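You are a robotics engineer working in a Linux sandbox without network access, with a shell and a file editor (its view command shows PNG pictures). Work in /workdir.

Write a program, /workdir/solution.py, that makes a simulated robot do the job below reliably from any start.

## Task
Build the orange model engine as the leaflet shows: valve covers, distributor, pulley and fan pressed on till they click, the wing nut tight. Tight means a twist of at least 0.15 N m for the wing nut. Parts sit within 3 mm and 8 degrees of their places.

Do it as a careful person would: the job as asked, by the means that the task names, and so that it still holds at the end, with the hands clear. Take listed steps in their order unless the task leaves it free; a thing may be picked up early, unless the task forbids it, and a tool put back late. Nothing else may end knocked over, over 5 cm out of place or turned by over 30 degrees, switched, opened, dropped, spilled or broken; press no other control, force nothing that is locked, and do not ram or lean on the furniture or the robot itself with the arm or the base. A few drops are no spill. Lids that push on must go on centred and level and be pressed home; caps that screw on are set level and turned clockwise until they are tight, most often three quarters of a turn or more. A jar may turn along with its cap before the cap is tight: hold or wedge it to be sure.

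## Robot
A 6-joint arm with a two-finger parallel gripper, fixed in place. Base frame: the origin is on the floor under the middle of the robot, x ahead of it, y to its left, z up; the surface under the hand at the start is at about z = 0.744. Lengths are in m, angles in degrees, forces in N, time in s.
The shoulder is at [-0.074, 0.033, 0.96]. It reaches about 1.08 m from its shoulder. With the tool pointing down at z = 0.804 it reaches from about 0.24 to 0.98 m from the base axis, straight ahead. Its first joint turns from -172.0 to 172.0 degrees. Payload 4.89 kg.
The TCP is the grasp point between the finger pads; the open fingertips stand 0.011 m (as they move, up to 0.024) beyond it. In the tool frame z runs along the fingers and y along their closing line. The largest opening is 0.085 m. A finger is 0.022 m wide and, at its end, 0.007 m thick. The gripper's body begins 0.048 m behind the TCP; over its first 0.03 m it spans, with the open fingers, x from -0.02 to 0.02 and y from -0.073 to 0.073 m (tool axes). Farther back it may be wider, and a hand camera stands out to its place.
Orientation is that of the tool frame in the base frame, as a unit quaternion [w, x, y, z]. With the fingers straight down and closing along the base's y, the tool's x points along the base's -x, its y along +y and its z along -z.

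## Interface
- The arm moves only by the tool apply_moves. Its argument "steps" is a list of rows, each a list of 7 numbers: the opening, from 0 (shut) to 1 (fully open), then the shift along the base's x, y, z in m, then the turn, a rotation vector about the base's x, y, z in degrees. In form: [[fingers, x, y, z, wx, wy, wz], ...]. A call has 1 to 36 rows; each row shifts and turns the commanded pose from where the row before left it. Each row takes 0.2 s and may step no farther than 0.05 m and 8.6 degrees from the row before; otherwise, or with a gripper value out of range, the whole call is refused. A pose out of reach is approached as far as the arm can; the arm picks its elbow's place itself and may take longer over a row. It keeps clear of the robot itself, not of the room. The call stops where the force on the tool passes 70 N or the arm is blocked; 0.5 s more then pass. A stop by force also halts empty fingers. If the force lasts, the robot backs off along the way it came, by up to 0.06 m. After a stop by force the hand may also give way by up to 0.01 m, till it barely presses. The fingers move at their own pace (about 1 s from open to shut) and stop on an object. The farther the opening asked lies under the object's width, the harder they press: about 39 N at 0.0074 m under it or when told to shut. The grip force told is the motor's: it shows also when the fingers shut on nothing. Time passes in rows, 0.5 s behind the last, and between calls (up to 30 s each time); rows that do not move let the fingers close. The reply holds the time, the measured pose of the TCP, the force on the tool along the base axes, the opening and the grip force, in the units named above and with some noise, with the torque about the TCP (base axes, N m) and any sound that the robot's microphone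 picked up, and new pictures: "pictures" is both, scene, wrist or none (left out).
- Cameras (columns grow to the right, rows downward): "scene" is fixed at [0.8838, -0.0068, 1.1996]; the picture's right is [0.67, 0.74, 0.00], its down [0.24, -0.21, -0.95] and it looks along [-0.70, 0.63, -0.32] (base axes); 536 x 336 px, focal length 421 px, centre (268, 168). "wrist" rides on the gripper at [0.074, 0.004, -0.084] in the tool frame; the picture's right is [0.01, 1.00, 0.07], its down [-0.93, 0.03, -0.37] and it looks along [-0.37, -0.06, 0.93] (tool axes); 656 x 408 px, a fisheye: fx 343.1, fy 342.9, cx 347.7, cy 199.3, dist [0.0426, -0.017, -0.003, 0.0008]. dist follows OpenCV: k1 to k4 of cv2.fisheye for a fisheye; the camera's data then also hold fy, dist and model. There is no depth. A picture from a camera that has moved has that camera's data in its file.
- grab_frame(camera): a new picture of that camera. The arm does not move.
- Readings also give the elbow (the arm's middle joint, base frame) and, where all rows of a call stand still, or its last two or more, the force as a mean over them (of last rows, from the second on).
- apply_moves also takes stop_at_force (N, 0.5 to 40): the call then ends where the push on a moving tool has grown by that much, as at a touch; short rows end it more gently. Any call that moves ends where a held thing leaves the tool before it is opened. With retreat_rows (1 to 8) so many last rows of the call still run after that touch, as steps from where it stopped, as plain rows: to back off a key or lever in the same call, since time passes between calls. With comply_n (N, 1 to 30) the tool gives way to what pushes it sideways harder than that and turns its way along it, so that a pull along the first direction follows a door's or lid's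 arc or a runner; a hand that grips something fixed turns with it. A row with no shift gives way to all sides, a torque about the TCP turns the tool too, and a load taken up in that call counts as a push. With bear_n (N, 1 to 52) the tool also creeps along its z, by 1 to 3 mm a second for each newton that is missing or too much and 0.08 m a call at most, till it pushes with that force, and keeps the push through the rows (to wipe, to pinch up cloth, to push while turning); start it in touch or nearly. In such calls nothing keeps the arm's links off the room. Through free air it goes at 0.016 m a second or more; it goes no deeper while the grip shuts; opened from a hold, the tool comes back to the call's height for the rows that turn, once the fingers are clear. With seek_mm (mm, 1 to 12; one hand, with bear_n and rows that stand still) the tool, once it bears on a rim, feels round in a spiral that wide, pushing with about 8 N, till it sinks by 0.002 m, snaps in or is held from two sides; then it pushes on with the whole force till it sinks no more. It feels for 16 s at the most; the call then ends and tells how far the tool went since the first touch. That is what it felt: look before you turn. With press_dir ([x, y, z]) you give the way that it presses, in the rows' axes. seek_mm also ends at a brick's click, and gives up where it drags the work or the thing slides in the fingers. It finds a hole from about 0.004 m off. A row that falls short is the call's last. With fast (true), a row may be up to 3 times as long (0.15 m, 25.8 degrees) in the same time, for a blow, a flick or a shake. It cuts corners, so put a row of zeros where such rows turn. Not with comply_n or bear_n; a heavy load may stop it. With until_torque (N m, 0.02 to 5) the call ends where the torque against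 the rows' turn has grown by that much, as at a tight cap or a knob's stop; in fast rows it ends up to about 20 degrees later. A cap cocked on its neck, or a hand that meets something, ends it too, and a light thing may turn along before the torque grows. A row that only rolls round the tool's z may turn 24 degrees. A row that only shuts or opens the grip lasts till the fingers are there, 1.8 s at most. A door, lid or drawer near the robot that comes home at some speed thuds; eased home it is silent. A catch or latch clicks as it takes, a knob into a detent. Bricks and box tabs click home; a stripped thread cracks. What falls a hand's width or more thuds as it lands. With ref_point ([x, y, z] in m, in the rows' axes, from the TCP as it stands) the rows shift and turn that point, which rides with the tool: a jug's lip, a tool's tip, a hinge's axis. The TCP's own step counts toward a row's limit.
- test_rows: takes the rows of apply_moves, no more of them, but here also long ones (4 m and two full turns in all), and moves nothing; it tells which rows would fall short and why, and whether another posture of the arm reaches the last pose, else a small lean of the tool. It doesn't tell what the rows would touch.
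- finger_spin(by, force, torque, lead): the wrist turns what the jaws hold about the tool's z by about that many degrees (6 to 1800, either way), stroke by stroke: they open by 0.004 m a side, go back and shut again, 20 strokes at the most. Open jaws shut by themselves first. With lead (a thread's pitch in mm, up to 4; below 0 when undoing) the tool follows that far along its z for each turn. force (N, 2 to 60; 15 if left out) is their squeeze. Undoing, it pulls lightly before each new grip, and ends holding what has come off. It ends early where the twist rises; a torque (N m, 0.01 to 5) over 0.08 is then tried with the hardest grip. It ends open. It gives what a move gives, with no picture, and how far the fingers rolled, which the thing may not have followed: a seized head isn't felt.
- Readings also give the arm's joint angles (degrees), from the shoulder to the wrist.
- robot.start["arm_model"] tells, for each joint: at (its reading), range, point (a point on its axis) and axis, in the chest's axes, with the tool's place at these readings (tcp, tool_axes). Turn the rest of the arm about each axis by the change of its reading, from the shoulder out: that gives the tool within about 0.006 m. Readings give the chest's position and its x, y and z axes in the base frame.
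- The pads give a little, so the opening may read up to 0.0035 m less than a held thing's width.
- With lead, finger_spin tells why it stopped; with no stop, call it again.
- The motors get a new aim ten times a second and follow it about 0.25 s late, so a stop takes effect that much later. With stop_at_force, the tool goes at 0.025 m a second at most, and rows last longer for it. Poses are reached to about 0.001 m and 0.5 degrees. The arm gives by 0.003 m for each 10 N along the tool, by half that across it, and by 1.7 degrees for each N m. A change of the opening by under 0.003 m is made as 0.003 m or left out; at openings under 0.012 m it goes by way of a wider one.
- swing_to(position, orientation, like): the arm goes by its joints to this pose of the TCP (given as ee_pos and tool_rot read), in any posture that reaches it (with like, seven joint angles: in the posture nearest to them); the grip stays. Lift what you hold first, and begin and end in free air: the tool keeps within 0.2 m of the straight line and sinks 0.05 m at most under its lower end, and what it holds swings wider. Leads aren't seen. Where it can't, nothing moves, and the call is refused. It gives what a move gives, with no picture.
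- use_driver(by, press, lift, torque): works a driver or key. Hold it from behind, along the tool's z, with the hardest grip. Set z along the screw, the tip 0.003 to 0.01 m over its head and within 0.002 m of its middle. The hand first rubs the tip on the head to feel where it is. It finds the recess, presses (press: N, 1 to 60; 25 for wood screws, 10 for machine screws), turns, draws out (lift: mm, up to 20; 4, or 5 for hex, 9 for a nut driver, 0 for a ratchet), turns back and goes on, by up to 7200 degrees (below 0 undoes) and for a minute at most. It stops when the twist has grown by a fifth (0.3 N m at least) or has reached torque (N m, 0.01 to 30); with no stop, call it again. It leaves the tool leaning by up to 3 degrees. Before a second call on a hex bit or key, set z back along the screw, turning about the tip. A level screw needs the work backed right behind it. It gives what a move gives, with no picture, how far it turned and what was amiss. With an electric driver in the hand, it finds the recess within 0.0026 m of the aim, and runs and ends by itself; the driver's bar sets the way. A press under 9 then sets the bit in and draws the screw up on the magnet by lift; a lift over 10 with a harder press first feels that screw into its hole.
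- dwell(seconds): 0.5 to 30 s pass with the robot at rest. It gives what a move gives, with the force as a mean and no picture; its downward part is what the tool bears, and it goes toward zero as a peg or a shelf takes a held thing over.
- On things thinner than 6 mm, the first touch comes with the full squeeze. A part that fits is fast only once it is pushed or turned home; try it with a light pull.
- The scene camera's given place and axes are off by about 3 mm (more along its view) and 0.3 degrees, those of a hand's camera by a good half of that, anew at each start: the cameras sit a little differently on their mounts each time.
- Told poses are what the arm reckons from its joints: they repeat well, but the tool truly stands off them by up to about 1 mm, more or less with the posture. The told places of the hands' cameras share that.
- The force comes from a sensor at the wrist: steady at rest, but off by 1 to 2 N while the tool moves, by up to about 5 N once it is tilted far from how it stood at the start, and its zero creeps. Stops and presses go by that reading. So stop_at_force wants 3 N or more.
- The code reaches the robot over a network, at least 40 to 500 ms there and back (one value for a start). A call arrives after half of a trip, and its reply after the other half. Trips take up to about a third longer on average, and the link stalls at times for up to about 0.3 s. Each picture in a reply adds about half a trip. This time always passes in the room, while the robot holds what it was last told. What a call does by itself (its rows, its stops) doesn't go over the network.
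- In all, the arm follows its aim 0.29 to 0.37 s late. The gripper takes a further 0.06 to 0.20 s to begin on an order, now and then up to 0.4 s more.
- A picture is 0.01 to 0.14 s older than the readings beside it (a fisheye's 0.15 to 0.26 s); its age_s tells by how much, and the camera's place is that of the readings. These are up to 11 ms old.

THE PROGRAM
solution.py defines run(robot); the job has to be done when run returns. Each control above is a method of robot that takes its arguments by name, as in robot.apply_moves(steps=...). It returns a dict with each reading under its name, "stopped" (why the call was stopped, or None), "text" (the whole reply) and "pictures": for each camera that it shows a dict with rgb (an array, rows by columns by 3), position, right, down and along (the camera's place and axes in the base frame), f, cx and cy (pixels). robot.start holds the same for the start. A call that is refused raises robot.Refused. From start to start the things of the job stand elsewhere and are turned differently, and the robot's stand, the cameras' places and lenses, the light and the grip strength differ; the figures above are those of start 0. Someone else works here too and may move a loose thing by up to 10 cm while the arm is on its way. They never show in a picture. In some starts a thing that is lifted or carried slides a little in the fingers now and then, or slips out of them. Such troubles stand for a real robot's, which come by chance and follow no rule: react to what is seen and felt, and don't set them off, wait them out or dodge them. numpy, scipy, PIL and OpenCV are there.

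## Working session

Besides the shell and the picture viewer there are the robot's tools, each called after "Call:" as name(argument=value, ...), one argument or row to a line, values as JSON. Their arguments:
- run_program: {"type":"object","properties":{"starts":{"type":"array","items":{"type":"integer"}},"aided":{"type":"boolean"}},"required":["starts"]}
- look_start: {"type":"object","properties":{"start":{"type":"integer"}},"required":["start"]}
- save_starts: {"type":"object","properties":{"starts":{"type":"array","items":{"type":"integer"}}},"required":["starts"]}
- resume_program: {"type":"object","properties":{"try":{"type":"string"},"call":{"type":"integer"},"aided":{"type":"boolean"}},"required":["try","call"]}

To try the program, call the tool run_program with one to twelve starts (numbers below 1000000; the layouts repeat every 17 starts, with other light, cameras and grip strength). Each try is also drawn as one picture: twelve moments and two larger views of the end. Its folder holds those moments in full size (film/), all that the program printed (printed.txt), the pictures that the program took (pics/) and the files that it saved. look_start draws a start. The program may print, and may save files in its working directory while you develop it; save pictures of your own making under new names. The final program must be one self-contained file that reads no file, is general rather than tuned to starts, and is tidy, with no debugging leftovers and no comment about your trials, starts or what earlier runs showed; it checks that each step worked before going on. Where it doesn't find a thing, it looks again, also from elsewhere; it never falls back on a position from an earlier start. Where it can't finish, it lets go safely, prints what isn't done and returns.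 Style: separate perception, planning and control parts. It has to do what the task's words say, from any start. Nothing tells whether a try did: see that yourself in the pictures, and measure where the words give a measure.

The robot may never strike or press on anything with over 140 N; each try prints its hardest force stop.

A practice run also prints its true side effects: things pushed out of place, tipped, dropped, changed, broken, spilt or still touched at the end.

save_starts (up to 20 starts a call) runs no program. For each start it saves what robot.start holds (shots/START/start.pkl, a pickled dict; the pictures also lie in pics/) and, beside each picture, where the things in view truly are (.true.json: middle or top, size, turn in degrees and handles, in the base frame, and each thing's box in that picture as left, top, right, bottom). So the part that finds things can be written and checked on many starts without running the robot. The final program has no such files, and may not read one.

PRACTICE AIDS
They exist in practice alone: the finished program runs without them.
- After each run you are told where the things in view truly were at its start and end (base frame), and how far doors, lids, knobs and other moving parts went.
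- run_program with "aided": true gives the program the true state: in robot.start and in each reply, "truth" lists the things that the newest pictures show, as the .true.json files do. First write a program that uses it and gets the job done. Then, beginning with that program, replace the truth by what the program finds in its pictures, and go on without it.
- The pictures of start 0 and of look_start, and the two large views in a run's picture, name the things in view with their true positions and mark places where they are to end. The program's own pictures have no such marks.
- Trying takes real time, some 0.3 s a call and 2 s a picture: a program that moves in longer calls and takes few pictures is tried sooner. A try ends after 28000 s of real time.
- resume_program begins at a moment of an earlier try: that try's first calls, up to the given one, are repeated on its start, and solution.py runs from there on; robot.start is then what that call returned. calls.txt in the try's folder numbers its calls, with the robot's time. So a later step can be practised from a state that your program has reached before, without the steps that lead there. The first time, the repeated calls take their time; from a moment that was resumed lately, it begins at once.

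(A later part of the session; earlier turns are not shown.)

```bash
cd /workdir && cat src/30_view.py src/32_fit.py src/33_plan.py src/34_engine.py src/36_parts.py
```

```text
# ======================================================================================
# Perception: cameras, and models fitted to the edges in their pictures
# ======================================================================================

class View:
    """One picture with its camera."""

    def __init__(self, picture, tool=None, opening=None):
        axes = np.array([picture['right'], picture['down'], picture['along']], float).T
        u, _, vt = np.linalg.svd(axes)
        self.T = pose(u @ vt, picture['position'])
        self.focal = np.array([picture['f'], picture.get('fy', picture['f'])], float)
        self.centre = np.array([picture['cx'], picture['cy']], float)
        self.fisheye = np.array(picture['dist'], float) if picture.get('model') == 'fisheye' else None
        self.rgb = np.asarray(picture['rgb'], np.float32)
        self.tool, self.opening = tool, opening
        self.blockers = []
        self._plain, self._grain = None, {}

    @property
    def eye(self):
        return self.T[:3, 3]

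    @property
    def plain(self):
        """The picture without thin lines that are no brighter than the grid of the mat."""
        if self._plain is None:
            smooth = cv2.GaussianBlur(self.rgb, (0, 0), 0.5)
            opened = cv2.morphologyEx(smooth, cv2.MORPH_OPEN, cv2.getStructuringElement(cv2.MORPH_ELLIPSE, (5, 5)))
            mat = ndimage.minimum_filter(opened[..., 2] > 1.15 * opened[..., 0] + 10, 9)
            lines = np.percentile((smooth - opened)[mat], 98, axis=0) if mat.any() else np.zeros(3)
            self._plain = np.maximum(opened, smooth - lines.astype(np.float32))
        return self._plain

    def grain(self, blur):
        """The directions of the picture's edges, spread over some pixels."""
        if blur not in self._grain:
            self._grain[blur] = cv2.GaussianBlur(edge_directions(self.plain), (0, 0), blur)
        return self._grain[blur]

    def _stretch(self, angle):
        return np.polyval(np.r_[self.fisheye[::-1], 1], angle ** 2)

    def project(self, points):
        q = (np.asarray(points, float) - self.eye) @ self.T[:3, :3]
        if self.fisheye is None:
            return q[..., :2] / q[..., 2:] * self.focal + self.centre
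        radius = np.hypot(q[..., 0], q[..., 1]) + 1e-12
        angle = np.arctan2(radius, q[..., 2])
        return q[..., :2] * (angle * self._stretch(angle) / radius)[..., None] * self.focal + self.centre

    def rays(self, pixels):
        m = (np.asarray(pixels, float) - self.centre) / self.focal
        radius = np.linalg.norm(m, axis=-1, keepdims=True) + 1e-12
        angle = np.arctan(radius)
        if self.fisheye is not None:
            for _ in range(8):
                angle = radius / self._stretch(angle)
        return np.concatenate([m / radius * np.sin(angle), np.cos(angle)], -1) @ self.T[:3, :3].T

    def on_level(self, pixels, z):
        rays = self.rays(pixels)
        return self.eye + rays * (z - self.eye[2]) / np.minimum(rays[..., 2:], -1e-3)

    def silhouette(self, bodies, pieces=slice(None)):
        """The picture's pixels that the bodies cover, as ones."""
        mask = np.zeros(self.rgb.shape[:2], np.float32)
        for body in bodies:
            for _, corners in body.shape.solids[pieces]:
                pixels = np.clip(self.project(body.world(corners)), -3000, 3000)
                cv2.fillConvexPoly(mask, cv2.convexHull(np.round(pixels).astype(np.int32)), 1)
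        return mask

    def contains(self, pixels, border=4):
        size = np.array(self.rgb.shape[1::-1])
        return ((pixels > border) & (pixels < size - 1 - border)).all(-1)


def edge_directions(image):
    """For each pixel, the direction across its edge as a doubled angle; zero where there is none."""
    smooth = cv2.GaussianBlur(image, (0, 0), 0.7)
    level = smooth.mean(-1, keepdims=True) + 60
    dx, dy = (cv2.Sobel(smooth, cv2.CV_32F, *order) / (8 * level) for order in ((1, 0), (0, 1)))
    tensor = np.stack([(dx * dx - dy * dy).sum(-1), 2 * (dx * dy).sum(-1)], -1)
    return tensor / ((dx * dx + dy * dy).sum(-1, keepdims=True) + 0.025 ** 2)


def doubled(normals):
    return np.stack([normals[..., 0] ** 2 - normals[..., 1] ** 2, 2 * normals[..., 0] * normals[..., 1]], -1)


def sample(image, pixels):
    """The image's values at any array of pixel places."""
    flat = np.asarray(pixels, np.float32).reshape(-1, 2)
    grid = np.resize(flat, (len(flat) // 1024 + 1, 1024, 2))
    values = cv2.remap(image, grid, None, cv2.INTER_LINEAR, borderMode=cv2.BORDER_REPLICATE)
    return values.reshape(-1, *image.shape[2:])[:len(flat)].reshape(pixels.shape[:-1] + image.shape[2:])


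def expected_edges(body, view, others=(), apart=2.5):
    """Where the body's edges should show: points, pixels and pixel normals.

    Of edges that run too close to be told apart, only the outline is kept."""
    points, tangents, outline = body.shape.seen_edges(body.local(view.eye))
    points, tangents = body.world(points), tangents @ body.T[:3, :3].T
    pixels = view.project(points)
    along = unit(view.project(points + 0.1 * MM * tangents) - pixels)
    normals = along[:, ::-1] * [1, -1]
    keep = view.contains(pixels)
    i, j = cKDTree(pixels).query_pairs(apart + 1.5, output_type='ndarray').T
    offset = np.abs(((pixels[j] - pixels[i]) * unit(normals[i] + normals[j] * np.sign(
        (normals[i] * normals[j]).sum(1))[:, None])).sum(1))
    crowded = (np.abs((normals[i] * normals[j]).sum(1)) > 0.9) & (offset > 0.4) & (offset < apart)
    i, j = i[crowded], j[crowded]
    keep[i[~outline[i] | outline[j]]] = keep[j[~outline[j] | outline[i]]] = False
    for blocker in [*view.blockers, *others]:
        keep[keep] = ~blocker.hides(points[keep] + 3 * MM * unit(view.eye - points[keep]), view.eye, 1.2 * MM)
    return points[keep], pixels[keep], normals[keep]


def find_edges(view, pixels, normals, reach):
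    """How far along each normal the picture has an edge, how strong it is, and its brighter side."""
    steps = np.arange(-reach - 2, reach + 2.01, 0.5)
    along = normals[:, ::-1] * [1, -1]
    places = pixels[:, None] + steps[:, None] * normals[:, None]
    profile = sum(sample(view.plain, places + k * along[:, None]) for k in (-1.0, 0.0, 1.0)) / 3
    slope = profile[:, 4:] + profile[:, 3:-1] - profile[:, 1:-3] - profile[:, :-4]
    strength, steps = np.linalg.norm(slope, axis=-1), steps[2:-2]
    before, middle, after = strength[:, :-2], strength[:, 1:-1], strength[:, 2:]
    peaks = np.where((middle >= before) & (middle > after), middle, 0) / (profile[:, 3:-3].mean(-1) + 60)
    best = (peaks * np.exp(-(steps[1:-1] / reach) ** 2)).argmax(1)
    rows = np.arange(len(best))
    a, b, c = before[rows, best], middle[rows, best], after[rows, best]
    fine = 0.25 * np.clip((c - a) / (2 * b - a - c + 1e-9), -1, 1)
    brighter = unit(slope[rows, best + 1]) @ unit((1, 1, 1))
    return steps[best + 1] + fine, peaks[rows, best], brighter


def edge_support(body, view, others=()):
    """The share of the body's expected edges that the picture shows, and how many were expected."""
    _, pixels, normals = expected_edges(body, view, others)
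    if len(pixels) < 8:
        return 0.0, len(pixels)
    offset, strength, _ = find_edges(view, pixels, normals, 2.0)
    good = np.exp(-(offset / 0.9) ** 4) * np.clip(strength / 0.15 - 0.25, 0, 1)
    return float((good * (alignment(view.grain(0.8), pixels, normals) > 0.1)).mean()), len(pixels)


def alignment(grain, pixels, normals):
    """How well the picture's edges at these pixels lie across these normals, from -1 to 1."""
    return (sample(grain, pixels) * doubled(normals)).sum(-1)


def best_shifts(body, view, shifts, blur, others=(), count=1):
    """The best (score, body) among the body's shifted copies, judged by the picture's edges."""
    points, pixels, normals = expected_edges(body, view, others)
    if len(points) < 8:
        return []
    every = slice(None, None, len(points) // 160 + 1)
    scores = alignment(view.grain(blur), view.project(points[every] + shifts[:, None]), normals[every]).mean(1)
    return [(scores[k], body.at(shift(shifts[k]) @ body.T)) for k in np.argsort(-scores)[:count]]


def grid(step, *spans):
    """Shifts on a grid; each span is a vector that reaches from the middle to the rim."""
    counts = [int(round(np.linalg.norm(span) / step)) for span in spans]
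    places = np.meshgrid(*(np.arange(-n, n + 1) * step for n in counts))
    return sum(place.reshape(-1, 1) * unit(span) for place, span in zip(places, spans))


def edge_equations(body, view, frame, reach, others):
    """Linear equations (rows, offsets, weights) for a change of the body's pose in the frame (mm and
    degrees), of its scale (percent), of the camera's pose, and for the glare of bright faces."""
    points, pixels, normals = expected_edges(body, view, others)
    if len(points) == 0:
        return np.zeros((0, 14)), np.zeros(0), np.zeros(0)
    offset, strength, brighter = find_edges(view, pixels, normals, reach)
    gain = np.stack([((view.project(points + 0.01 * MM * axis) - pixels) * normals).sum(1) * 100
                     for axis in (X, Y, Z)], 1)

    def twist(T):
        lever = np.cross((points - T[:3, 3]) / MM, gain) * np.radians(1)
        return np.hstack([gain @ T[:3, :3], lever @ T[:3, :3]])

    growth = ((points - body.T[:3, 3]) / MM * gain).sum(1) / 100
    rows = np.column_stack([twist(frame), growth, -twist(view.T), brighter])
    return rows, offset, np.minimum(strength / 0.4, 1) ** 2


def fit(body, views, slack, frame=None, reaches=(4, 3, 2, 1.5, 1.5), others=(), scale_slack=0, camera_slack=(0,) * 6):
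    """The body moved onto the edges in the views.

    The slack tells how far it may be off along and about the frame's axes (mm, degrees).
    With camera_slack, the views' cameras are corrected as well, all alike."""
    frame = body.T if frame is None else frame
    stiffness = 1 / np.maximum(np.r_[slack, scale_slack, camera_slack, 0.15], 1e-5) ** 2
    total = np.zeros(14)
    for reach in reaches:
        equations = [edge_equations(body, view, frame, reach, others) for view in views]
        rows, offsets, weights = (np.concatenate(column) for column in zip(*equations))
        total[13] = 0
        change = np.zeros(14)
        for width in (1.0, 0.6, 0.4, 0.3, 0.3):
            trust = weights / (1 + ((offsets - rows @ change) / (width * reach)) ** 2) ** 2
            change = np.linalg.solve(rows.T @ (rows * trust[:, None]) + np.diag(stiffness),
                                     rows.T @ (trust * offsets) - stiffness * total)
        total += change
        motion = frame @ shift(change[:3] * MM) @ turn(change[3:6]) @ inverse(frame)
        frame = shift(frame[:3, :3] @ change[:3] * MM) @ frame
        body = Body(body.shape, motion @ body.T, body.scale * (1 + change[6] / 100))
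        if any(camera_slack):
            for view in views:
                view.T = view.T @ shift(change[7:10] * MM) @ turn(change[10:13])
    return body


def best_fit(guesses, views, slack, frame=None, others=(), **options):
    """The (support, body) that ends best when each guess is fitted."""
    results = [(0.0, None)]
    for guess in guesses:
        body = fit(guess, views, slack, frame, others=others, **options)
        shares, counts = np.array([edge_support(body, view, others) for view in views]).T
        results.append((float(shares @ counts / max(counts.sum(), 1)), body))
    return max(results, key=lambda result: result[0])


def leaders(scored, count):
    return [thing for _, thing in sorted(scored, key=lambda pair: -pair[0])[:count]]


def tinted(rgb, tint):
    """How well each colour suits a part of this tint, from 0 to 1."""
    red, green, blue = np.moveaxis(rgb + 10, -1, 0)
    brightest = np.maximum(np.maximum(red, green), blue)
    if tint == 'yellow':
        value = np.maximum(((red + green) / 2 - blue) / brightest / 0.25 - 0.8, np.clip((red - 200) / 30, 0, 0.7))
    elif tint == 'black':
        value = np.minimum(np.maximum((190 - brightest) / 70, 0.5), 1.6 - np.abs(blue - red) / brightest / 0.2)
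    elif tint == 'blue':
        value = np.minimum((blue - green) / brightest / 0.15 - 0.7, (blue - red) / brightest / 0.2 - 1)
    elif tint == 'chrome':
        value = np.maximum(1.2 + (red - blue) / brightest / 0.15, 0.3)
    else:
        value = 1.7 - np.abs((red - blue) / brightest - 0.08) / 0.15
    return np.clip(value, 0, 1)


class Plan:
    """A stretch of the table as seen from straight above, merged from several views."""

    CELL = 1.25 * MM

    def __init__(self, views, frame, xs, ys, known, screens=()):
        self.views, self.frame = views, frame
        x, y = np.meshgrid(np.arange(*xs, self.CELL), np.arange(*ys, self.CELL))
        self.places = np.stack([x, y, 0 * x], -1)
        self.covered = [cv2.dilate(view.silhouette(known + view.blockers), np.ones((7, 7))) for view in views]
        self.hidden = [np.zeros(x.shape, bool) for _ in views]
        for screen, (view, hidden) in itertools.product(screens, zip(views, self.hidden)):
            hidden |= screen.hides(apply(frame, self.places.reshape(-1, 3) + 5 * MM * Z), view.eye, 4 * MM).reshape(x.shape)
        self._levels = {}

    def level(self, height):
        """Edge directions, colours, how much is seen and how much it stands out, on a level above the table."""
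        key = round(height / (2 * MM))
        if key not in self._levels:
            points = apply(self.frame, self.places + 2 * MM * key * Z)
            total, weights = 0, 1e-9
            for view, covered, hidden in zip(self.views, self.covered, self.hidden):
                pixels = view.project(points)
                colours = sample(view.plain, pixels)
                free = view.contains(pixels) & (sample(covered, pixels) == 0) & ~hidden
                weight = free * unit(view.eye - points)[..., 2] ** 8 / (view.eye[2] - points[..., 2]) ** 4
                total = total + weight[..., None] * np.dstack([edge_directions(colours), colours, np.ones_like(weight)])
                weights = weights + weight[..., None]
            merged = (total / weights).astype(np.float32)
            nearest = ndimage.distance_transform_edt(merged[..., 5] < 0.5, return_distances=False, return_indices=True)
            colours = merged[..., 2:5][tuple(nearest)]
            ground = cv2.medianBlur(colours.astype(np.uint8), 81).astype(np.float32)
            contrast = np.linalg.norm(colours - ground, axis=-1) / (ground.mean(-1) + 60)
            merged = cv2.GaussianBlur(merged, (0, 0), 0.9)
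            self._levels[key] = merged[..., :2], colours, merged[..., 5], np.clip(contrast / 0.22 - 0.4, 0, 1)
        return self._levels[key]

    def matches(self, body, tints=(), above=0.0, count=3):
        """The best (score, body) over all shifts of a body that is posed at the frame's origin."""
        points, tangents, _ = body.shape.seen_edges(body.local(0.5 * Z))
        points, normals = body.world(points), np.cross(tangents @ body.T[:3, :3].T, Z)[:, :2]
        use = (points[:, 2] > above) & (np.linalg.norm(normals, axis=1) > 0.5)
        points, normals = points[use], unit(normals[use])
        directions, colours, seen, salient = self.level(np.median(points[:, 2]))
        half = int(np.abs(points[:, :2]).max() / self.CELL) + 10
        cells = np.round(points[:, :2] / self.CELL).astype(np.int32) + half
        stamp = np.zeros((3, 2 * half + 1, 2 * half + 1), np.float32)
        stamp[:, cells[:, 1], cells[:, 0]] = np.column_stack([doubled(normals), np.ones(len(cells))]).T

        def area(pieces):
            mask = np.zeros_like(stamp[0])
            for _, corners in body.shape.solids[pieces]:
                outline = np.round(body.world(corners)[:, :2] / self.CELL).astype(np.int32) + half
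                cv2.fillConvexPoly(mask, cv2.convexHull(outline), 1)
            return mask

        def swept(image, kernel):
            return cv2.filter2D(np.ascontiguousarray(image), -1, kernel, borderType=cv2.BORDER_CONSTANT)

        def shown(kernel):
            return np.maximum(swept(seen, kernel), 0.7 * kernel.sum())

        scores = (swept(directions[..., 0], stamp[0]) + swept(directions[..., 1], stamp[1])) / shown(stamp[2])
        if tints:
            whole = area(slice(None))
            around = cv2.dilate(whole, np.ones((13, 13))) - cv2.dilate(whole, np.ones((3, 3)))
            apart = swept(salient * seen, whole) / shown(whole) - swept(salient * seen, around) / shown(around)
            suits = sum(swept(tinted(colours, tint) * seen, area(pieces)) for tint, pieces in tints) / shown(whole)
            scores = (scores + 0.5 * apart) * (0.4 + 0.6 * suits)
        found = []
        for _ in range(count):
            row, column = np.unravel_index(scores.argmax(), scores.shape)
            found.append((float(scores[row, column]), body.at(self.frame @ shift(self.places[row, column]) @ body.T)))
            cv2.circle(scores, (int(column), int(row)), 12, 0, -1)
        return found


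def spot_engine(view, table):
    """(score, place) of the most likely orange block on a blue mat within the arm's reach."""
    red, green, blue = np.moveaxis(cv2.GaussianBlur(view.plain, (0, 0), 1.5), -1, 0)
    cool = np.maximum(green, blue)
    orange = np.clip((red - cool) / (red + 20) / 0.25 - 0.4, 0, 1)
    mat = np.clip(((green + blue) / 2 - red) / (cool + 20) / 0.12, 0, 1)
    places = grid(0.012, 1.05 * X, 1.05 * Y)
    radius = np.linalg.norm(places, axis=1)
    places = places[(radius > 0.35) & (radius < 1.05)] + table * Z
    places = places[unit(places - view.eye) @ view.T[:3, 2] > 0.3]
    circle = np.array([turn(a * Z)[:3, 0] for a in range(0, 360, 20)])

    def share(image, offsets):
        pixels = view.project(places[:, None] + offsets)
        return (sample(image, pixels) * view.contains(pixels)).mean(1)

    block = np.concatenate([0.018 * circle + 0.1 * Z, 0.035 * circle + 0.085 * Z, 0.02 * circle + 0.07 * Z])
    scores = share(orange, block) * share(mat, np.concatenate([0.115 * circle, 0.15 * circle]))
    return float(scores.max()), places[scores.argmax()]


def match_engine(view, place):
    """(support, engine) from a picture that shows it from above, near the place."""
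    yaws = heading(place) - 90 + np.arange(-78, 79, 6)
    plan = Plan([view], shift(place), both(0.22), both(0.22), [])
    rough = [found for yaw, scale in itertools.product(yaws, (0.9, 0.97, 1.04, 1.11))
             for found in plan.matches(Body(ENGINE, turn(yaw * Z), scale), above=0.08, count=1)]
    shifts = grid(2 * MM, 0.008 * X, 0.008 * Y)
    scored = [found for body in leaders(rough, 20) for found in best_shifts(body, view, shifts, 1.5)]
    return best_fit(leaders(scored, 5), [view], (20, 20, 8, 0, 0, 10), reaches=(6, 5, 4, 3, 2, 1.5), scale_slack=5)


def find_leaflet(views, engine):
    """The leaflet behind the engine: it stands where its print agrees between the views."""
    across, up = np.meshgrid(np.arange(-0.2, 0.2, 2 * MM), np.arange(0.02, 0.26, 2 * MM))
    sheet = apply(turn(LEAFLET_SLOPE * X), np.stack([across, up, 0 * up], -1))
    covered = [cv2.dilate(view.silhouette([engine] + view.blockers), np.ones((15, 15))) for view in views]
    scored = []
    for distance in np.arange(0.08, 0.22, 2 * MM):
        points = apply(engine.T, sheet + distance * Y)
        prints, shown = [], []
        for view, mask in zip(views, covered):
            pixels = view.project(points)
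            grey = np.log(sample(view.rgb, pixels).mean(-1) + 40)
            shown.append(ndimage.minimum_filter(view.contains(pixels) & (sample(mask, pixels) == 0), 7).ravel())
            prints.append((cv2.GaussianBlur(grey, (0, 0), 1) - cv2.GaussianBlur(grey, (0, 0), 3)).ravel())
        prints, shown = np.array(prints) * shown, np.array(shown, float)
        others = 1 - np.eye(len(views))
        scored.append(((prints @ prints.T * others).sum() / ((prints ** 2 @ shown.T * others).sum() + 1e-9), distance))
    foot = engine.T @ shift(max(scored)[1] * Y)
    return Body(LEAFLET, foot @ shift(paper_end(views, covered, foot @ turn(LEAFLET_SLOPE * X)) * X))


def paper_end(views, covered, sheet):
    """How far along the sheet's x its white paper reaches."""
    xs = np.arange(0, 0.34, 2 * MM)
    across, up = np.meshgrid(xs, np.arange(0.01, 0.26, 4 * MM))
    points = apply(sheet, np.stack([across, up, 0 * up], -1))
    white, seen = np.zeros((2, len(xs)))
    for view, mask in zip(views, covered):
        pixels = view.project(points)
        colours, shown = sample(view.rgb, pixels), view.contains(pixels) & (sample(mask, pixels) == 0)
        inner = colours[shown & (across < 0.12)]
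        if len(inner) > 200:
            paper = np.percentile(inner, 65, axis=0)
            white += (shown & (np.linalg.norm(unit(colours) - unit(paper), axis=-1) < 0.03)).sum(0)
            seen += shown.sum(0)
    return xs[np.argmax(np.cumsum((white + 1) / (seen + 1) - 0.35))] + 5 * MM


def middle(body):
    return body.world(sum(body.shape.bounds) / 2)


def resting(kind, rest, scale):
    """The part lying in this turn on the level z = 0, with its middle over the origin."""
    body = Body(kind.shape, rest, scale)
    return body.at(shift(-np.r_[middle(body)[:2], body.world(kind.shape.corners())[:, 2].min()]) @ rest)


def markings(body, view, others):
    """For each telling place of the part that the view shows: how squarely, and how well it suits, from -1 to 1."""
    disc = grid(0.25, 3 * X, 3 * Y)
    inner, outer = np.linalg.norm(disc, axis=1) <= 1, np.abs(np.linalg.norm(disc, axis=1) - 2.6) < 0.3
    for frame, radius, look in body.shape.spots:
        points = body.world(apply(frame, disc * radius) * MM)
        line, pixels = unit(view.eye - points.mean(0)), view.project(points)
        facing = line @ body.T[:3, :3] @ frame[:3, 2]
        if facing > 0.3 and view.contains(pixels).all() and not any(
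                other.hides(points[inner] + 4 * MM * line, view.eye, 0).any() for other in [*view.blockers, *others]):
            colours = sample(view.rgb, pixels)
            if look in ('marked', 'plain'):
                grey = colours[inner].mean(-1)
                sign = np.log2((grey.std() + 0.1) / (grey.mean() + 40) / 0.05)
            else:
                sign = np.log((colours[inner, 2].mean() + 20) / (colours[outer, 2].mean() + 20)) / 0.25 - 0.4
            yield facing, np.clip(sign, -1, 1) * (1 if look in ('marked', 'lighter') else -1)


def likeness(kind, body, views, others):
    """How much the pictures look like this part in this pose, from 0 to 1."""
    total, weights, marks = 0.0, 1e-9, []
    for view in views:
        support, count = edge_support(body, view, others)
        free = view.silhouette(view.blockers) == 0
        suits = np.concatenate([tinted(view.plain[(view.silhouette([body], pieces) > 0) & free], tint)
                                for tint, pieces in kind.tints])
        if count >= 8 and len(suits):
            weight = count / np.linalg.norm(view.eye - middle(body)) ** 2
            total += weight * support * (0.4 + 0.6 * min(1, 1.6 * suits.mean()))
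            weights += weight
            marks += markings(body, view, others)
    amiss = sum(facing * (1 - suits) / 2 for facing, suits in marks) / (sum(facing for facing, _ in marks) + 0.1)
    return total / weights * (1 - 0.25 * amiss)


def distinct(scored, count, gap):
    """The best bodies, without those that repeat a better one."""
    chosen = []
    for body in leaders(scored, len(scored)):
        if len(chosen) < count and all(np.linalg.norm(middle(body) - middle(other)) > gap
                                       or angle_between(body.T[:3, 2], other.T[:3, 2]) > 60 for other in chosen):
            chosen.append(body)
    return chosen


def best_views(body, views, others, count=3):
    """The views that show the body best: whole, near and from above."""
    centre = middle(body)
    scored = [(len(expected_edges(body, view, others)[0]) * unit(view.eye - centre)[2] ** 4, view) for view in views]
    return leaders([pair for pair in scored if pair[0] > 0], count)


def find_parts(kind, rests, plan, scale, others, guesses=(), count=4):
    """The (likeness, body) of the places in the plan where a part of this kind may lie, the best first."""
    guesses, found = list(guesses), []
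    for rest in rests:
        body = resting(kind, rest, scale)
        radius = np.linalg.norm(body.world(kind.shape.corners())[:, :2], axis=1).max()
        period = kind.period if abs(rest[2, 2]) > 0.99 else 360
        yaws = np.arange(0, max(period, 1), np.degrees(3 * MM / radius))
        guesses += distinct([match for yaw in yaws for match in plan.matches(body.at(turn(yaw * Z) @ body.T), kind.tints)],
                            count, 0.008)
    for guess in guesses:
        views = best_views(guess, plan.views, others)
        if views:
            body = fit(guess, views, (5, 5, 0.6, 1, 1, 8), shift(middle(guess)), (3, 2, 1.5), others)
            if all(other.distance(middle(body)[None])[0] > 3 * MM for other in others):
                found.append((likeness(kind, body, views, others), body))
    return sorted(found, key=lambda pair: -pair[0])


def recognise(kind, plan, others, guess):
    """The (likeness, body) of the ways in which the part may lie or lean in close views, the best first."""
    found = find_parts(kind, kind.rests, plan, guess.scale, others, [guess])
    for body in distinct(found, 3, 0.008) * (len(plan.views) > 1):
        body = fit(body, plan.views, (5, 5, 5, 15, 15, 10), shift(middle(body)), (7, 6, 5, 4, 3, 2, 1.5), others)
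        found.append((0.85 * likeness(kind, body, plan.views, others), body))
    return sorted(found, key=lambda pair: -pair[0])


def find_again(kind, body, view, others):
    """The (likeness, body) of a part in one more view; it is moved only where that suits the view clearly better."""
    moved = fit(body, [view], (0.5, 0.5, 0.1, 0, 0, 1), shift(middle(body)), (6, 4, 3, 2, 1.5), others)
    kept, better = (likeness(kind, choice, [view], others) for choice in (body, moved))
    return (better, moved) if better > kept + 0.1 else (kept, body)


def find_in_hand(load, view, others):
    """The (support, load) of a held part. It is taken to have slid in the fingers only where that clearly shows."""
    body, (across, closing, ahead) = load.at(view.tool @ load.T), view.tool[:3, :3].T
    pads = view.tool @ shift((fingertip(view.opening) - 6 * MM) * Z)
    along = best_shifts(body, view, grid(0.5 * MM, 0.012 * body.T[:3, 2]), 1.0, others, 2)
    anyhow = [found for angle in range(-30, 31, 3) for found in best_shifts(
        body.at(about(pads[:3, 3], angle * closing) @ body.T), view, grid(0.7 * MM, 0.012 * across, 0.012 * ahead), 1.2, others)]
    results = [(-1, (0.0, body))]
    for doubt, guesses in ((0, [body]), (0.08, leaders(along, 2)), (0.2, leaders(anyhow, 3))):
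        support, found = best_fit(guesses, [view], (0.7, 0.5, 0.7, 0.5, 0.5 + 5 * doubt, 0.5), pads, others, reaches=(3, 2, 1.5))
        if found:
            moved, line = (middle(found) - middle(body)) / MM, unit(middle(body) - view.eye)
            unseen = max(0, abs(moved @ line) - 1.3 * np.linalg.norm(np.cross(moved, line)))
            results.append((support - doubt - 0.06 * unseen, (support, found)))
    support, found = leaders(results, 1)[0]
    find_in_hand.all = [round(r[1][0], 2) for r in results[1:]]  #DEV
    return support, found.at(inverse(view.tool) @ found.T)


def find_on_seat(step, home, views, others):
    """The (likeness, body) of a part that sits on its pegs, home or not."""
    kind, reach = step.kind, (step.peg + 3) * MM * home.scale / 2
    twists = [0] if kind is COVER else range(0, max(kind.period, 1), 4)
    shifts = grid(0.5 * MM, reach * home.T[:3, 2]) + reach * home.T[:3, 2]
    guesses = [found for view, twist in itertools.product(views, twists)
               for found in best_shifts(home.at(home.T @ turn(twist * Z)), view, shifts, 1.2, others)]
    fitted = [fit(guess, views, (0.7, 0.7, 3, 1.5, 1.5, 3), others=others) for guess in [home] + leaders(guesses, 5)]
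    return max(((likeness(kind, body, views, others), body) for body in fitted), key=lambda pair: pair[0])
```

```bash
cd /workdir && cat src/50_kin.py src/52_space.py src/54_grips.py
```

```text
# ======================================================================================
# Planning: reach, clearance, grips and ways
# ======================================================================================

def downward(yaw, lean=0.0):
    """The hand pointing down with its camera behind it as it faces the yaw; it leans to point ahead."""
    return turn(yaw * Z) @ turn((180 - lean) * Y)


class Kinematics:
    """The arm's joints for a pose of the tool, in the posture that it starts in."""

    def __init__(self, start):
        model = start['arm_model']
        chest = pose(np.array(start['chest axes'], float).T, start['chest position'])
        used = np.linalg.norm(model['axis'], axis=1) > 0.5
        self.home, self.limits = np.array(model['at'])[used], np.array(model['range'])[used]
        self.points = apply(chest, model['point'])[used]
        self.axes = unit(np.array(model['axis'])[used] @ chest[:3, :3].T)
        self.tool = chest @ pose(Rotation.from_matrix(np.array(model['tool_axes']).T).as_matrix(), model['tcp'])
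        self.shunned = []

    def forward(self, joints):
        """The tool's pose, and a point on and the direction of each joint's axis."""
        T, points, axes = np.eye(4), [], []
        turns = Rotation.from_rotvec(self.axes * (joints - self.home)[:, None], degrees=True).as_matrix()
        for point, axis, rotation in zip(self.points, self.axes, turns):
            points.append(apply(T, point))
            axes.append(T[:3, :3] @ axis)
            T = T @ pose(rotation, point - rotation @ point)
        return T @ self.tool, np.array(points), np.array(axes)

    def allows(self, joints, care):
        """Whether the arm keeps clear of its limits and of itself; care scales the margins."""
        inside = np.all((joints > self.limits[:, 0] + 5 * care) & (joints < self.limits[:, 1] - 5 * care))
        bent = joints[2] > 16 * care and 22 * care < joints[4] < 143 - 5 * care
        shunned = any(np.abs(joints - other).max() < 8 * care for other in self.shunned)
        return inside and bent and not shunned and STAND.distance(self.links(joints)).min() > 0.062 + 0.016 * care

    def solve(self, tool, near=None, care=1.0):
        """The joint angles for the pose, or None where it is out of reach."""
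        joints = self.home.copy() if near is None else near.copy()
        if near is None:
            joints[0] += heading(tool[:3, 3] - self.points[0]) - heading(self.tool[:3, 3] - self.points[0])
            roll = (inverse(self.forward(joints)[0]) @ tool)[:2, :2]
            joints[-1] += np.degrees(np.arctan2(roll[1, 0] - roll[0, 1], np.trace(roll)))
        for _ in range(25):
            now, points, axes = self.forward(joints)
            error = np.r_[tool[:3, 3] - now[:3, 3], 0.3 * np.radians(rotvec_between(now, tool))]
            if np.linalg.norm(error) < 0.2 * MM:
                joints[-1] = (joints[-1] + 180) % 360 - 180
                return joints if not care or self.allows(joints, care) else None
            jacobian = np.vstack([np.cross(axes, now[:3, 3] - points).T, 0.3 * axes.T])
            step = np.degrees(np.linalg.solve(jacobian.T @ jacobian + 1e-5 * np.eye(6), jacobian.T @ error))
            joints += step * min(1, 25 / np.abs(step).max())
        return None

    def shun(self, tool):
        """Keeps the next plans away from a pose to which no way was found."""
        joints = self.solve(tool, care=0)
        self.shunned = self.shunned[-3:] + [joints] * (joints is not None)

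    def ascent(self, tool, height):
        """Poses that lead up by this height, and toward the robot where the arm is too short to go straight up."""
        poses, inward = [], -5 * MM * unit(tool[:3, 3] * [1, 1, 0])
        count = int(np.ceil(height / 0.035))
        for _ in range(count):
            tool = shift(height / count * Z) @ tool
            nearer = (shift(k * inward) @ tool for k in range(10))
            tool = next((T for T in nearer if self.solve(T, care=0.6) is not None), tool)
            poses.append(tool)
        return poses

    def links(self, joints):
        """Points along the middle of the arm, from above the shoulder to the wrist."""
        _, points, axes = self.forward(joints)
        flange = points[4] + axes[4] * ((points[5] - points[4]) @ axes[4])
        corners = [points[1], points[2] + points[1] - points[0], *points[2:5], flange]
        return np.concatenate([np.linspace(a, b, 8) for a, b in zip(corners, corners[1:])])[3:]


def gap(a, b, reach=0.03):
    """How far two bodies are apart, up to the reach."""
    return min(other.within(one.world(one.shape.cloud), reach).min() for one, other in ((a, b), (b, a)))


class Space:
    """The room that the arm has among the things on the table."""

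    AMPLE = 8 * MM

    def __init__(self, kinematics, wrist, table, things):
        self.kinematics, self.wrist, self.table, self.things = kinematics, wrist, table, things

    def room(self, tool, opening, joints, load=None):
        """How much more clearance the hand has than it needs; the load is a body in the tool's frame."""
        ends, links = fingers(tool, opening)
        pieces = [(ends, 1 * MM), (links, 2.5 * MM), (Body(self.wrist, tool), 4 * MM)]
        if load is not None:
            pieces.append((load.at(tool @ load.T), 1 * MM))
        arm = self.kinematics.links(joints)
        least = min([arm[:, 2].min() - self.table] + [thing.distance(arm).min() for thing in self.things]) - 0.07
        for piece, margin in pieces:
            above = piece.world(piece.shape.cloud)[:, 2].min() - self.table
            if piece is ends and above > 0:
                above += self.AMPLE + margin
            least = min([least, above - margin] + [gap(piece, thing) - margin for thing in self.things])
        return least

    def may_fit(self, tools, opening):
        """A quick test of many poses by the corners of the hand."""
        fits = np.ones(len(tools), bool)
        for shape in (self.wrist, *finger_shapes(round(opening / MM))[::-1]):
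            for thing in self.things:
                if fits.any():
                    corners = shape.corners() @ tools[fits, :3, :3].transpose(0, 2, 1) + tools[fits, None, :3, 3]
                    fits[fits] = (thing.within(corners, 1 * MM).min(1) >= 1 * MM) & (corners[..., 2].min(1) > self.table)
        return fits

    def room_along(self, poses, opening, load=None, enough=0.0, care=1.0):
        """The least room at the poses; -1 if one is out of reach. It gives up once there is not enough."""
        least, joints = np.inf, None
        for tool in poses:
            joints = self.kinematics.solve(tool, joints, care)
            least = -1.0 if joints is None else min(least, self.room(tool, opening, joints, load))
            if least < enough:
                break
        return least

    def ways(self, start, goal, opening, load=None):
        """Ways that lead clear of everything from the start to the goal, each as legs that are lists of poses."""
        first, last = self.kinematics.solve(start, care=0), self.kinematics.solve(goal, care=0.4)
        if first is None or last is None:
            return
        ends = [self.room(start, opening, first, load), self.room(goal, opening, last, load)]
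        count = int(max(np.linalg.norm(goal[:3, 3] - start[:3, 3]) / 0.03, np.abs(last - first).max() / 7)) + 1
        shares = np.arange(1, count) / count
        turns = [self.kinematics.forward(first + share * (last - first))[0][:3, :3] for share in shares]
        low, high = sorted((start[2, 3], goal[2, 3]))
        margins = [min(0.015, min(ends) - MM)] if count <= 2 else [0.015, 0.006]
        care = 0.3 * self.kinematics.allows(first, 0.3)
        for detour, needed, level in itertools.product((0, 3, 6), margins, [low, *(high + np.arange(0, 0.31, 0.03))]):
            up, down = (self.departure(T, level, detour) for T in (start, goal))
            across = [pose(R, (1 - share) * up[-1][:3, 3] + share * down[-1][:3, 3]) for R, share in zip(turns, shares)]
            across = up[len(up) - detour:] + across + down[:-detour - 2:-1]
            if self.room_along([T for T in across if T is not goal], opening, load, needed, care) >= needed:
                yield [leg for leg in (up[1:len(up) - detour], across, down[-detour - 2::-1]) if leg]

    def departure(self, tool, level, detour):
        """The pose, poses that lead up to the level, and so many that lead on toward the middle of the arm's reach."""
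        poses = [tool] + self.kinematics.ascent(tool, level - tool[2, 3])
        inward = 0.03 * unit((0.5 * X - tool[:3, 3]) * [1, 1, 0])
        return poses + [shift(k * inward) @ poses[-1] for k in range(1, detour + 1)]

    def open_above(self, tool, opening, load=None):
        """The least room that the hand has as it rises from this pose."""
        return self.room_along([tool] + self.kinematics.ascent(tool, 0.14), opening, load, care=0.5)

    def freedom(self, places):
        """How far from each place on the table a hand that leans any way stays clear of things."""
        return np.min([thing.distance(places + z * Z) - 0.8 * z for thing in self.things for z in (0.01, 0.07)], 0)


def aimed(mount, eye, target, down):
    """The tool's pose that puts its camera at the eye, looking at the target."""
    along = unit(np.asarray(target) - eye)
    right = unit(np.cross(down, along))
    return pose(np.array([right, np.cross(along, right), along]).T, eye) @ inverse(mount)


def viewpoint(space, mount, target, distance, yaw, opening, direction, clear):
    """A free pose from which the camera sees the target, as near as may be to what is asked; or None."""
    slants = [0 * X] + [tilt * turn(a * Z)[:3, 0] for tilt in (15, 30) for a in range(0, 360, 45)]
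    choices = itertools.product((0, 0.04, 0.08, 0.13, 0.19), slants, (0, 45, -45, 90, -90, 135, -135, 180))
    screens = [thing for thing in space.things if clear and thing.distance(target[None])[0] > 3 * MM]
    for farther, slant, swing in sorted(choices, key=lambda c: c[0] / 0.05 + np.linalg.norm(c[1]) / 20 + abs(c[2]) / 90):
        eye = target + (distance + farther) * apply(turn(slant), unit(direction))
        tool = aimed(mount, eye, target, turn((yaw + swing) * Z)[:3, 0])
        outset = target + 0.025 * unit(eye - target)
        if space.room_along([tool], opening) > 0.012 and space.open_above(tool, opening) > 0.012 \
                and not any(thing.hides(outset[None], eye, 5 * MM)[0] for thing in screens):
            return tool
    return None


ROUND = np.array([turn(a * Z) for a in range(0, 360, 10)])


class Grip(NamedTuple):
    """A pinch with the tool's turn in the part's frame. It takes the middle of the pads, or one of their corners."""
    cost: float
    pinch: Pinch
    rotation: np.ndarray
    corner: int = 0


class Berth(NamedTuple):
    """Where the hand takes or leaves a part, how wide it opens there, and the shift that leads away."""
    cost: float
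    part: np.ndarray
    tool: np.ndarray
    opening: float
    away: np.ndarray


class Transfer(NamedTuple):
    """A grip, with the part's pose in the tool's frame, and the berths at both ends of its way."""
    cost: float
    width: float
    hold: np.ndarray
    source: Berth
    target: Berth


def alike(kind, T, pinch):
    """The poses in which the part looks the same as in T."""
    first = 0.0
    if not kind.period and abs(T[2, 2]) < 0.9:
        first = heading(T[2, :2]) - heading(pinch.frame[:2, 0])
    return T @ turn(first * Z) @ ROUND[::(kind.period or 10) // 10]


def hold_for(part, grip, floors):
    """The part's pose in the tool's frame for this grip, or None.

    The pads get enough of the faces and nothing that is wider, and keep above the floors, which are
    (normal, least height) in the part's frame."""
    pinch, rotation, size = grip.pinch, grip.rotation, part.scale * MM
    half = pinch.width / 2 * size
    tip = fingertip(2 * half)
    faces = np.array([[(x, y, z) for x in np.arange(pinch.xs[0], pinch.xs[1] + 1, 4)
                       for z in np.arange(pinch.zs[0], pinch.zs[1] + 0.1)] for y in both(pinch.width / 2)])
    faces = apply(pinch.frame, faces) * size @ rotation
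    centre = faces.mean((0, 1))
    reach = 0.01 + abs(grip.corner) * np.ptp(faces, axis=(0, 1)) / 2
    places = centre + grid((0.5 + abs(grip.corner)) * MM, reach[0] * X, (reach[2] + 0.002) * Z) + (0.011 - tip) * Z
    for (normal, height), x, y in itertools.product(floors, both(0.011), both(half + 0.01)):
        places = places[(places + (x, y, tip)) @ (normal @ rotation) >= height]
    cloud = part.shape.cloud * part.scale @ rotation
    places = places[cloud[:, 2].min() - places[:, 2] > -0.042]
    wider = cloud[np.abs(apply(inverse(pinch.frame), part.shape.cloud / MM)[:, 1]) > pinch.width / 2 + 0.6]

    def on_pad(points, margin):
        x, z = (points[:, axis] - places[:, axis, None] for axis in (0, 2))
        return ((np.abs(x) < 0.011 + margin) & (z < tip + margin / 2)).sum(1)

    touched = np.minimum(*(on_pad(face, -1.5 * MM) for face in faces)) * (on_pad(wider, 1.5 * MM) == 0)
    if not (touched >= 4).any():
        return None
    merit = touched / touched.max() - (np.linalg.norm(centre - places - (tip - 0.009) * Z, axis=1) / 0.025) ** 2
    if grip.corner:
        merit = places @ (grip.corner * X - Z)
    best = np.argmax(np.where(touched >= max(4, 0.4 * touched.max()), merit, -np.inf))
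    return inverse(pose(rotation, rotation @ places[best]))


def berth(space, part, hold, width, aways, passes):
    """The berth for a part in this pose, or None. The held part also has to get through the passes, as shifts."""
    tool, load = part.T @ inverse(hold), part.at(hold)
    held = space.room_along([shift(v) @ tool for v in (0 * Z, *passes)], width)
    choices = itertools.product((16 * MM, 10 * MM, 6 * MM), aways) if held >= 0 else ()
    found = []
    for spare, away in choices:
        opening = min(width + spare, WIDEST)
        room = space.room_along([shift(share * away) @ tool for share in (0, 0.3, 0.6)], opening)
        if room >= 0:
            room = min(room, space.open_above(shift(away) @ tool, opening))
        if room >= 0 and not passes:
            room = min(room, space.open_above(shift(away) @ tool, width, load))
        if room >= 0:
            cramped = sum((1 - min(r / space.AMPLE, 1)) ** 2 for r in (room, held))
            found.append(Berth(1.5 * cramped + (16 * MM - spare) / 0.02, part.T, tool, opening, away))
            if room >= min(held, space.AMPLE):
                break
    return min(found, key=lambda choice: choice.cost, default=None)


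def best_berth(space, poses, part, hold, width, ways_out, bound):
    """The cheapest berth among the part's poses, if it costs less than the bound."""
    strained = []
    for T in itertools.compress(poses, space.may_fit(np.array(poses) @ inverse(hold), width + 5 * MM)):
        tool = T @ inverse(hold)
        joints = space.kinematics.solve(tool)
        if joints is not None:
            strain = (1 + tool[2, 2]) + abs(tool[2, 1]) + ((joints[4] - 90) / 70) ** 2 + (joints[5] / 250) ** 2
            strained.append((strain, T, tool))
    best = None
    for strain, T, tool in sorted(strained, key=lambda choice: choice[0]):
        if strain >= bound:
            break
        found = berth(space, part.at(T), hold, width, *ways_out(T, tool))
        if found and found.cost + strain < bound:
            best = found._replace(cost=found.cost + strain)
            bound = best.cost - 0.1
    return best


def from_table(T, tool):
    return [0.035 * Z, -0.045 * tool[:3, 2]][:1 + (tool[2, 2] > -0.98)], []


def on_table(kind, T, grip):
    """The like poses of a lying part in which the hand comes from above, those with level fingers first."""
    slopes = [(-abs(S[2, :3] @ grip.pinch.frame[:3, 1]), S) for S in alike(kind, T, grip.pinch)]
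    return leaders([(slope, S) for slope, S in slopes if slope > -0.32 and S[2, :3] @ grip.rotation[:, 2] < -0.45], 36)


def table_floor(part, T, height=0.0):
    """The floor that the table sets for the fingertips when the part is in this pose, at this height over it."""
    return T[2, :3], (part.shape.corners() @ T[2, :3]).min() * part.scale - height + 1.5 * MM


def plan_transfer(space, kind, part, grips, goals):
    """The best transfer of a lying part, or None.

    For a grip, goals gives the poses in which the part may end, the floor for the fingertips there,
    and the ways out."""
    best = None
    for grip in sorted(grips, key=lambda grip: grip.cost):
        bound, width = (best.cost if best else np.inf) - grip.cost, grip.pinch.width * MM * part.scale
        sources = on_table(kind, part.T, grip) if bound > 0 and width < WIDEST - 5 * MM else []
        targets, floor, ways_out = goals(grip) if sources else ([], None, None)
        hold = hold_for(part, grip, [table_floor(part, sources[0]), floor]) if targets else None
        source = hold is not None and best_berth(space, sources, part, hold, width, from_table, bound)
        target = source and best_berth(space, targets, part, hold, width, ways_out, bound - source.cost)
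        if target:
            best = Transfer(grip.cost + source.cost + target.cost, width, hold, source, target)
            if source.cost < 0.7:
                break
    return best


def mounting_grips(kind):
    return [Grip(0.5 * rank, pinch, (pinch.frame @ turn((180 + lean) * Y))[:3, :3])
            for rank, lean in enumerate(kind.leans) for pinch in kind.pinches]


def plan_mounting(space, step, part, seat):
    """The best transfer that takes a lying part onto its seat, or None."""
    kind, length = step.kind, (step.peg + 8) * MM * part.scale

    def from_seat(T, tool):
        return [-0.04 * tool[:3, 2], 0.04 * T[:3, 2]], [share * length * T[:3, 2] for share in (0.5, 1)]

    def goals(grip):
        targets = [T for T in alike(kind, seat, grip.pinch) if T[2, :3] @ grip.rotation[:, 2] < 0.05]
        return targets, (Z, kind.bare * MM * part.scale), from_seat

    return plan_transfer(space, kind, part, mounting_grips(kind), goals)


def plan_regrip(space, kind, part):
    """A transfer that begins and ends where the part sits on its stud, or None."""
    for grip in mounting_grips(kind):
        hold, width = hold_for(part, grip, [(Z, kind.bare * MM * part.scale)]), grip.pinch.width * MM * part.scale
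        found = hold is not None and best_berth(space, alike(kind, part.T, grip.pinch), part, hold, width,
                                                lambda T, tool: ([0.04 * Z], [5 * MM * Z]), np.inf)
        if found:
            return Transfer(found.cost, width, hold, found, found)
    return None


def plan_laying(space, kind, part, rest, spots, height=0.0):
    """The best transfer that lays a part down at one of the spots in this turn, handy for the next grip; or None.

    The part is let go at the given height over the table."""
    lying = shift(height * Z) @ resting(kind, rest, part.scale).T
    poses = [shift(spot) @ turn(yaw * Z) @ lying for spot in spots for yaw in range(0, 360, 30)]
    outward = -0.45 if rest is kind.rests[0] else 0.3
    poses = [T for T in poses if abs(T[2, 2]) > 0.9 or T[:2, 2] @ unit(T[:2, 3]) < outward]
    rooms = [min(gap(part.at(T), thing, 0.04) for thing in space.things) for T in poses]
    poses = [T for T, room in zip(poses, rooms) if room > max(0.7 * max(rooms), 5 * MM)]

    def goals(grip):
        twists = [inverse(lying) @ S for S in on_table(kind, lying, grip)[:1]]
        targets = [T @ twist for T in poses for twist in twists]
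        return targets, table_floor(part, targets[0], height) if targets else None, from_table

    grips = []
    for rank, pinch in enumerate(kind.pinches + kind.spares):
        ups = [alike(kind, T, pinch)[:, 2, :3] for T in (part.T, lying)]
        for lean, tilt in itertools.product(range(0, 360, 6), (0, 5, -5, 11, -11)):
            rotation = (pinch.frame @ turn(lean * Y) @ turn(tilt * X))[:3, :3]
            slant = sum(1 + (up @ rotation[:, 2]).min() for up in ups)
            cost = 0.5 * (rank >= len(kind.pinches)) + abs(tilt) / 12 + slant
            grips += [Grip(cost + 0.4 * abs(corner), pinch, rotation, corner) for corner in (0, 1, -1)]
    return plan_transfer(space, kind, part, grips, goals)


def behind_engine(engine, part):
    x, y, _ = engine.local(middle(part))
    return abs(x) < 0.085 and y > 0.06


def free_spots(space, places, count=4):
    """The places with the most room around them, well apart from each other."""
    spots, rooms = [], space.freedom(places)
    for place in leaders([pair for pair in zip(rooms, places) if pair[0] > min(rooms.max() - 0.012, 0.05)], len(places)):
        if len(spots) < count and all(np.linalg.norm(place - spot) > 0.05 for spot in spots):
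            spots.append(place)
    return spots


def rest_of(kind, part):
    """The number of the kind's rest that is nearest to how the part lies."""
    ups = (part.T @ ROUND[::(kind.period or 10) // 10])[:, 2, :3]
    return int(np.argmax([(ups @ rest[2, :3]).max() for rest in kind.rests]))


class Shove(NamedTuple):
    """A stroke of the shut fingers along the table."""
    tool: np.ndarray
    stroke: np.ndarray


def freeing_strokes(space, part, places):
    """Strokes that take a part to where it is free and near one of the places, the best first."""
    cloud = part.world(part.shape.cloud)
    footprint = cloud[::len(cloud) // 60 + 1] * [1, 1, 0] + space.table * Z
    strokes = [length * turn(a * Z)[:3, 0] for length in (0.03, 0.06, 0.09) for a in range(0, 360, 15)]
    strays = cKDTree(places[:, :2]).query((middle(part) + strokes)[:, :2])[0]
    gains = [(space.freedom(footprint + stroke).mean() - 2 * stray, stroke) for stroke, stray in zip(strokes, strays)]
    return leaders(gains, len(gains) * 2 // 3)


def plan_shove(space, part, strokes, height):
    """The first of the strokes that the fingers can give a part, with their tips at this height on it; or None."""
    cloud, centre = part.world(part.shape.cloud), middle(part)
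    hands = sorted(itertools.product((0, 15, -15, 30, -30, 45), (0, 12, -12), (0, 8, -8), range(0, 360, 90)),
                   key=lambda hand: np.abs(hand[:3]) @ (1, 1.5, 3))
    tips = finger_shapes(0)[0].cloud
    for stroke in strokes:
        ahead = unit(stroke)
        if any(gap(part.at(shift(share * stroke) @ part.T), thing) < min(gap(part, thing) - 1 * MM, 2 * MM)
               for thing in space.things for share in (0.25, 0.5, 0.75, 1)):
            continue
        for lean, tilt, aside, swing in hands:
            rotation = (downward(heading(ahead) + swing, lean) @ turn(tilt * X))[:3, :3]
            points = tips @ rotation.T
            points = points[points[:, 2] < points[:, 2].min() + np.ptp(cloud[:, 2])]
            place = centre - points.mean(0) + aside * MM * np.cross(Z, ahead)
            place += ((cloud @ ahead).min() - ((place + points) @ ahead).max() - 4 * MM) * ahead
            place[2] = max(cloud[:, 2].min(), space.table) + height - points[:, 2].min()
            tools = np.array([pose(rotation, place + share * stroke) for share in (0, 0.33, 0.66, 1)])
            if space.may_fit(tools, 0.0).all() and space.room_along(tools, 0.0) > 0 \
                    and min(space.open_above(tool, 0.0) for tool in tools[::3]) > 0:
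                return Shove(tools[0], stroke)
    return None


def plan_handling(space, step, part, seat, places, just_laid):
    """What to do next with a lying part: ('mount', transfer), ('lay', transfer) or ('shove', shove); or None.

    It is mounted if the hand gets at it well. Else it is laid at a free place, turned toward its usual rest.
    What cannot be gripped is pushed free; a nut that has rolled onto one wing is first toppled onto both."""
    kind, spots = step.kind, free_spots(space, places)
    if kind is NUT and abs(part.T[2, 2]) < 0.2:
        shove = plan_shove(space, part, [0.012 * turn((heading(part.T[:3, 2]) + a) * Z)[:3, 0] for a in (0, 20, -20)], 0.0105)
        if shove:
            return 'shove', shove
    direct = plan_mounting(space, step, part, seat)
    if not (direct and (just_laid or direct.source.cost < 1.6)):
        rests = kind.rests[:max(rest_of(kind, part) + (not just_laid), 1)]
        for rest, height in itertools.product(rests, (0, 7 * MM) if kind is NUT else (0,)):
            laying = plan_laying(space, kind, part, rest, spots, height)
            if laying and not (direct and laying.source.cost > direct.source.cost - 0.3):
                return 'lay', laying
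    if direct:
        return 'mount', direct
    shove = plan_shove(space, part, freeing_strokes(space, part, places), 3 * MM)
    return shove and ('shove', shove)


def plan_pressing(space, part):
    """The pose in which the shut fingertips touch the middle of the part's top, or None."""
    axis, top = part.T[:3, 2], part.world(part.shape.bounds[1][2] * Z)
    upright = turn(unit(np.cross(axis, Z)))[:3, :3]
    choices = []
    for lean, roll in itertools.product((0, 15, 30, 45), range(0, 360, 90)):
        rotation = np.linalg.matrix_power(upright, lean) @ (part.T @ downward(roll))[:3, :3]
        corners = finger_shapes(0)[0].corners() @ rotation.T
        tool = pose(rotation, top - corners[corners @ axis < (corners @ axis).min() + 0.3 * MM].mean(0))
        room = space.room_along([shift(back * axis) @ tool for back in (0, 0.02)], 0.0)
        if room > 0 and space.open_above(shift(0.02 * axis) @ tool, 0.0) > 0:
            choices.append((min(room / space.AMPLE, 1) - lean / 30 - 3 * abs(rotation[:, 1] @ axis) - abs(tool[2, 1]), tool))
    return next(iter(leaders(choices, 1)), None)


def feeling_pattern(threaded, keyed):
    """Small moves of a part in its seat's frame that may let it drop onto its pegs, the likeliest first."""
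    twists = [turn(sign * a * Z) for a in (1.2, 2.4, 3.6, 5) for sign in both(1)] * keyed
    rings = [[shift(ring * 1.0 * MM * turn(a * Z)[:3, 0]) for a in np.arange(0, 360, 60 / ring)] for ring in (1, 2, 3)]
    if threaded:
        return [np.eye(4)] + twists + rings[0]
    return [np.eye(4)] * 2 + rings[0] + twists[:2] + rings[1] + rings[2]
```

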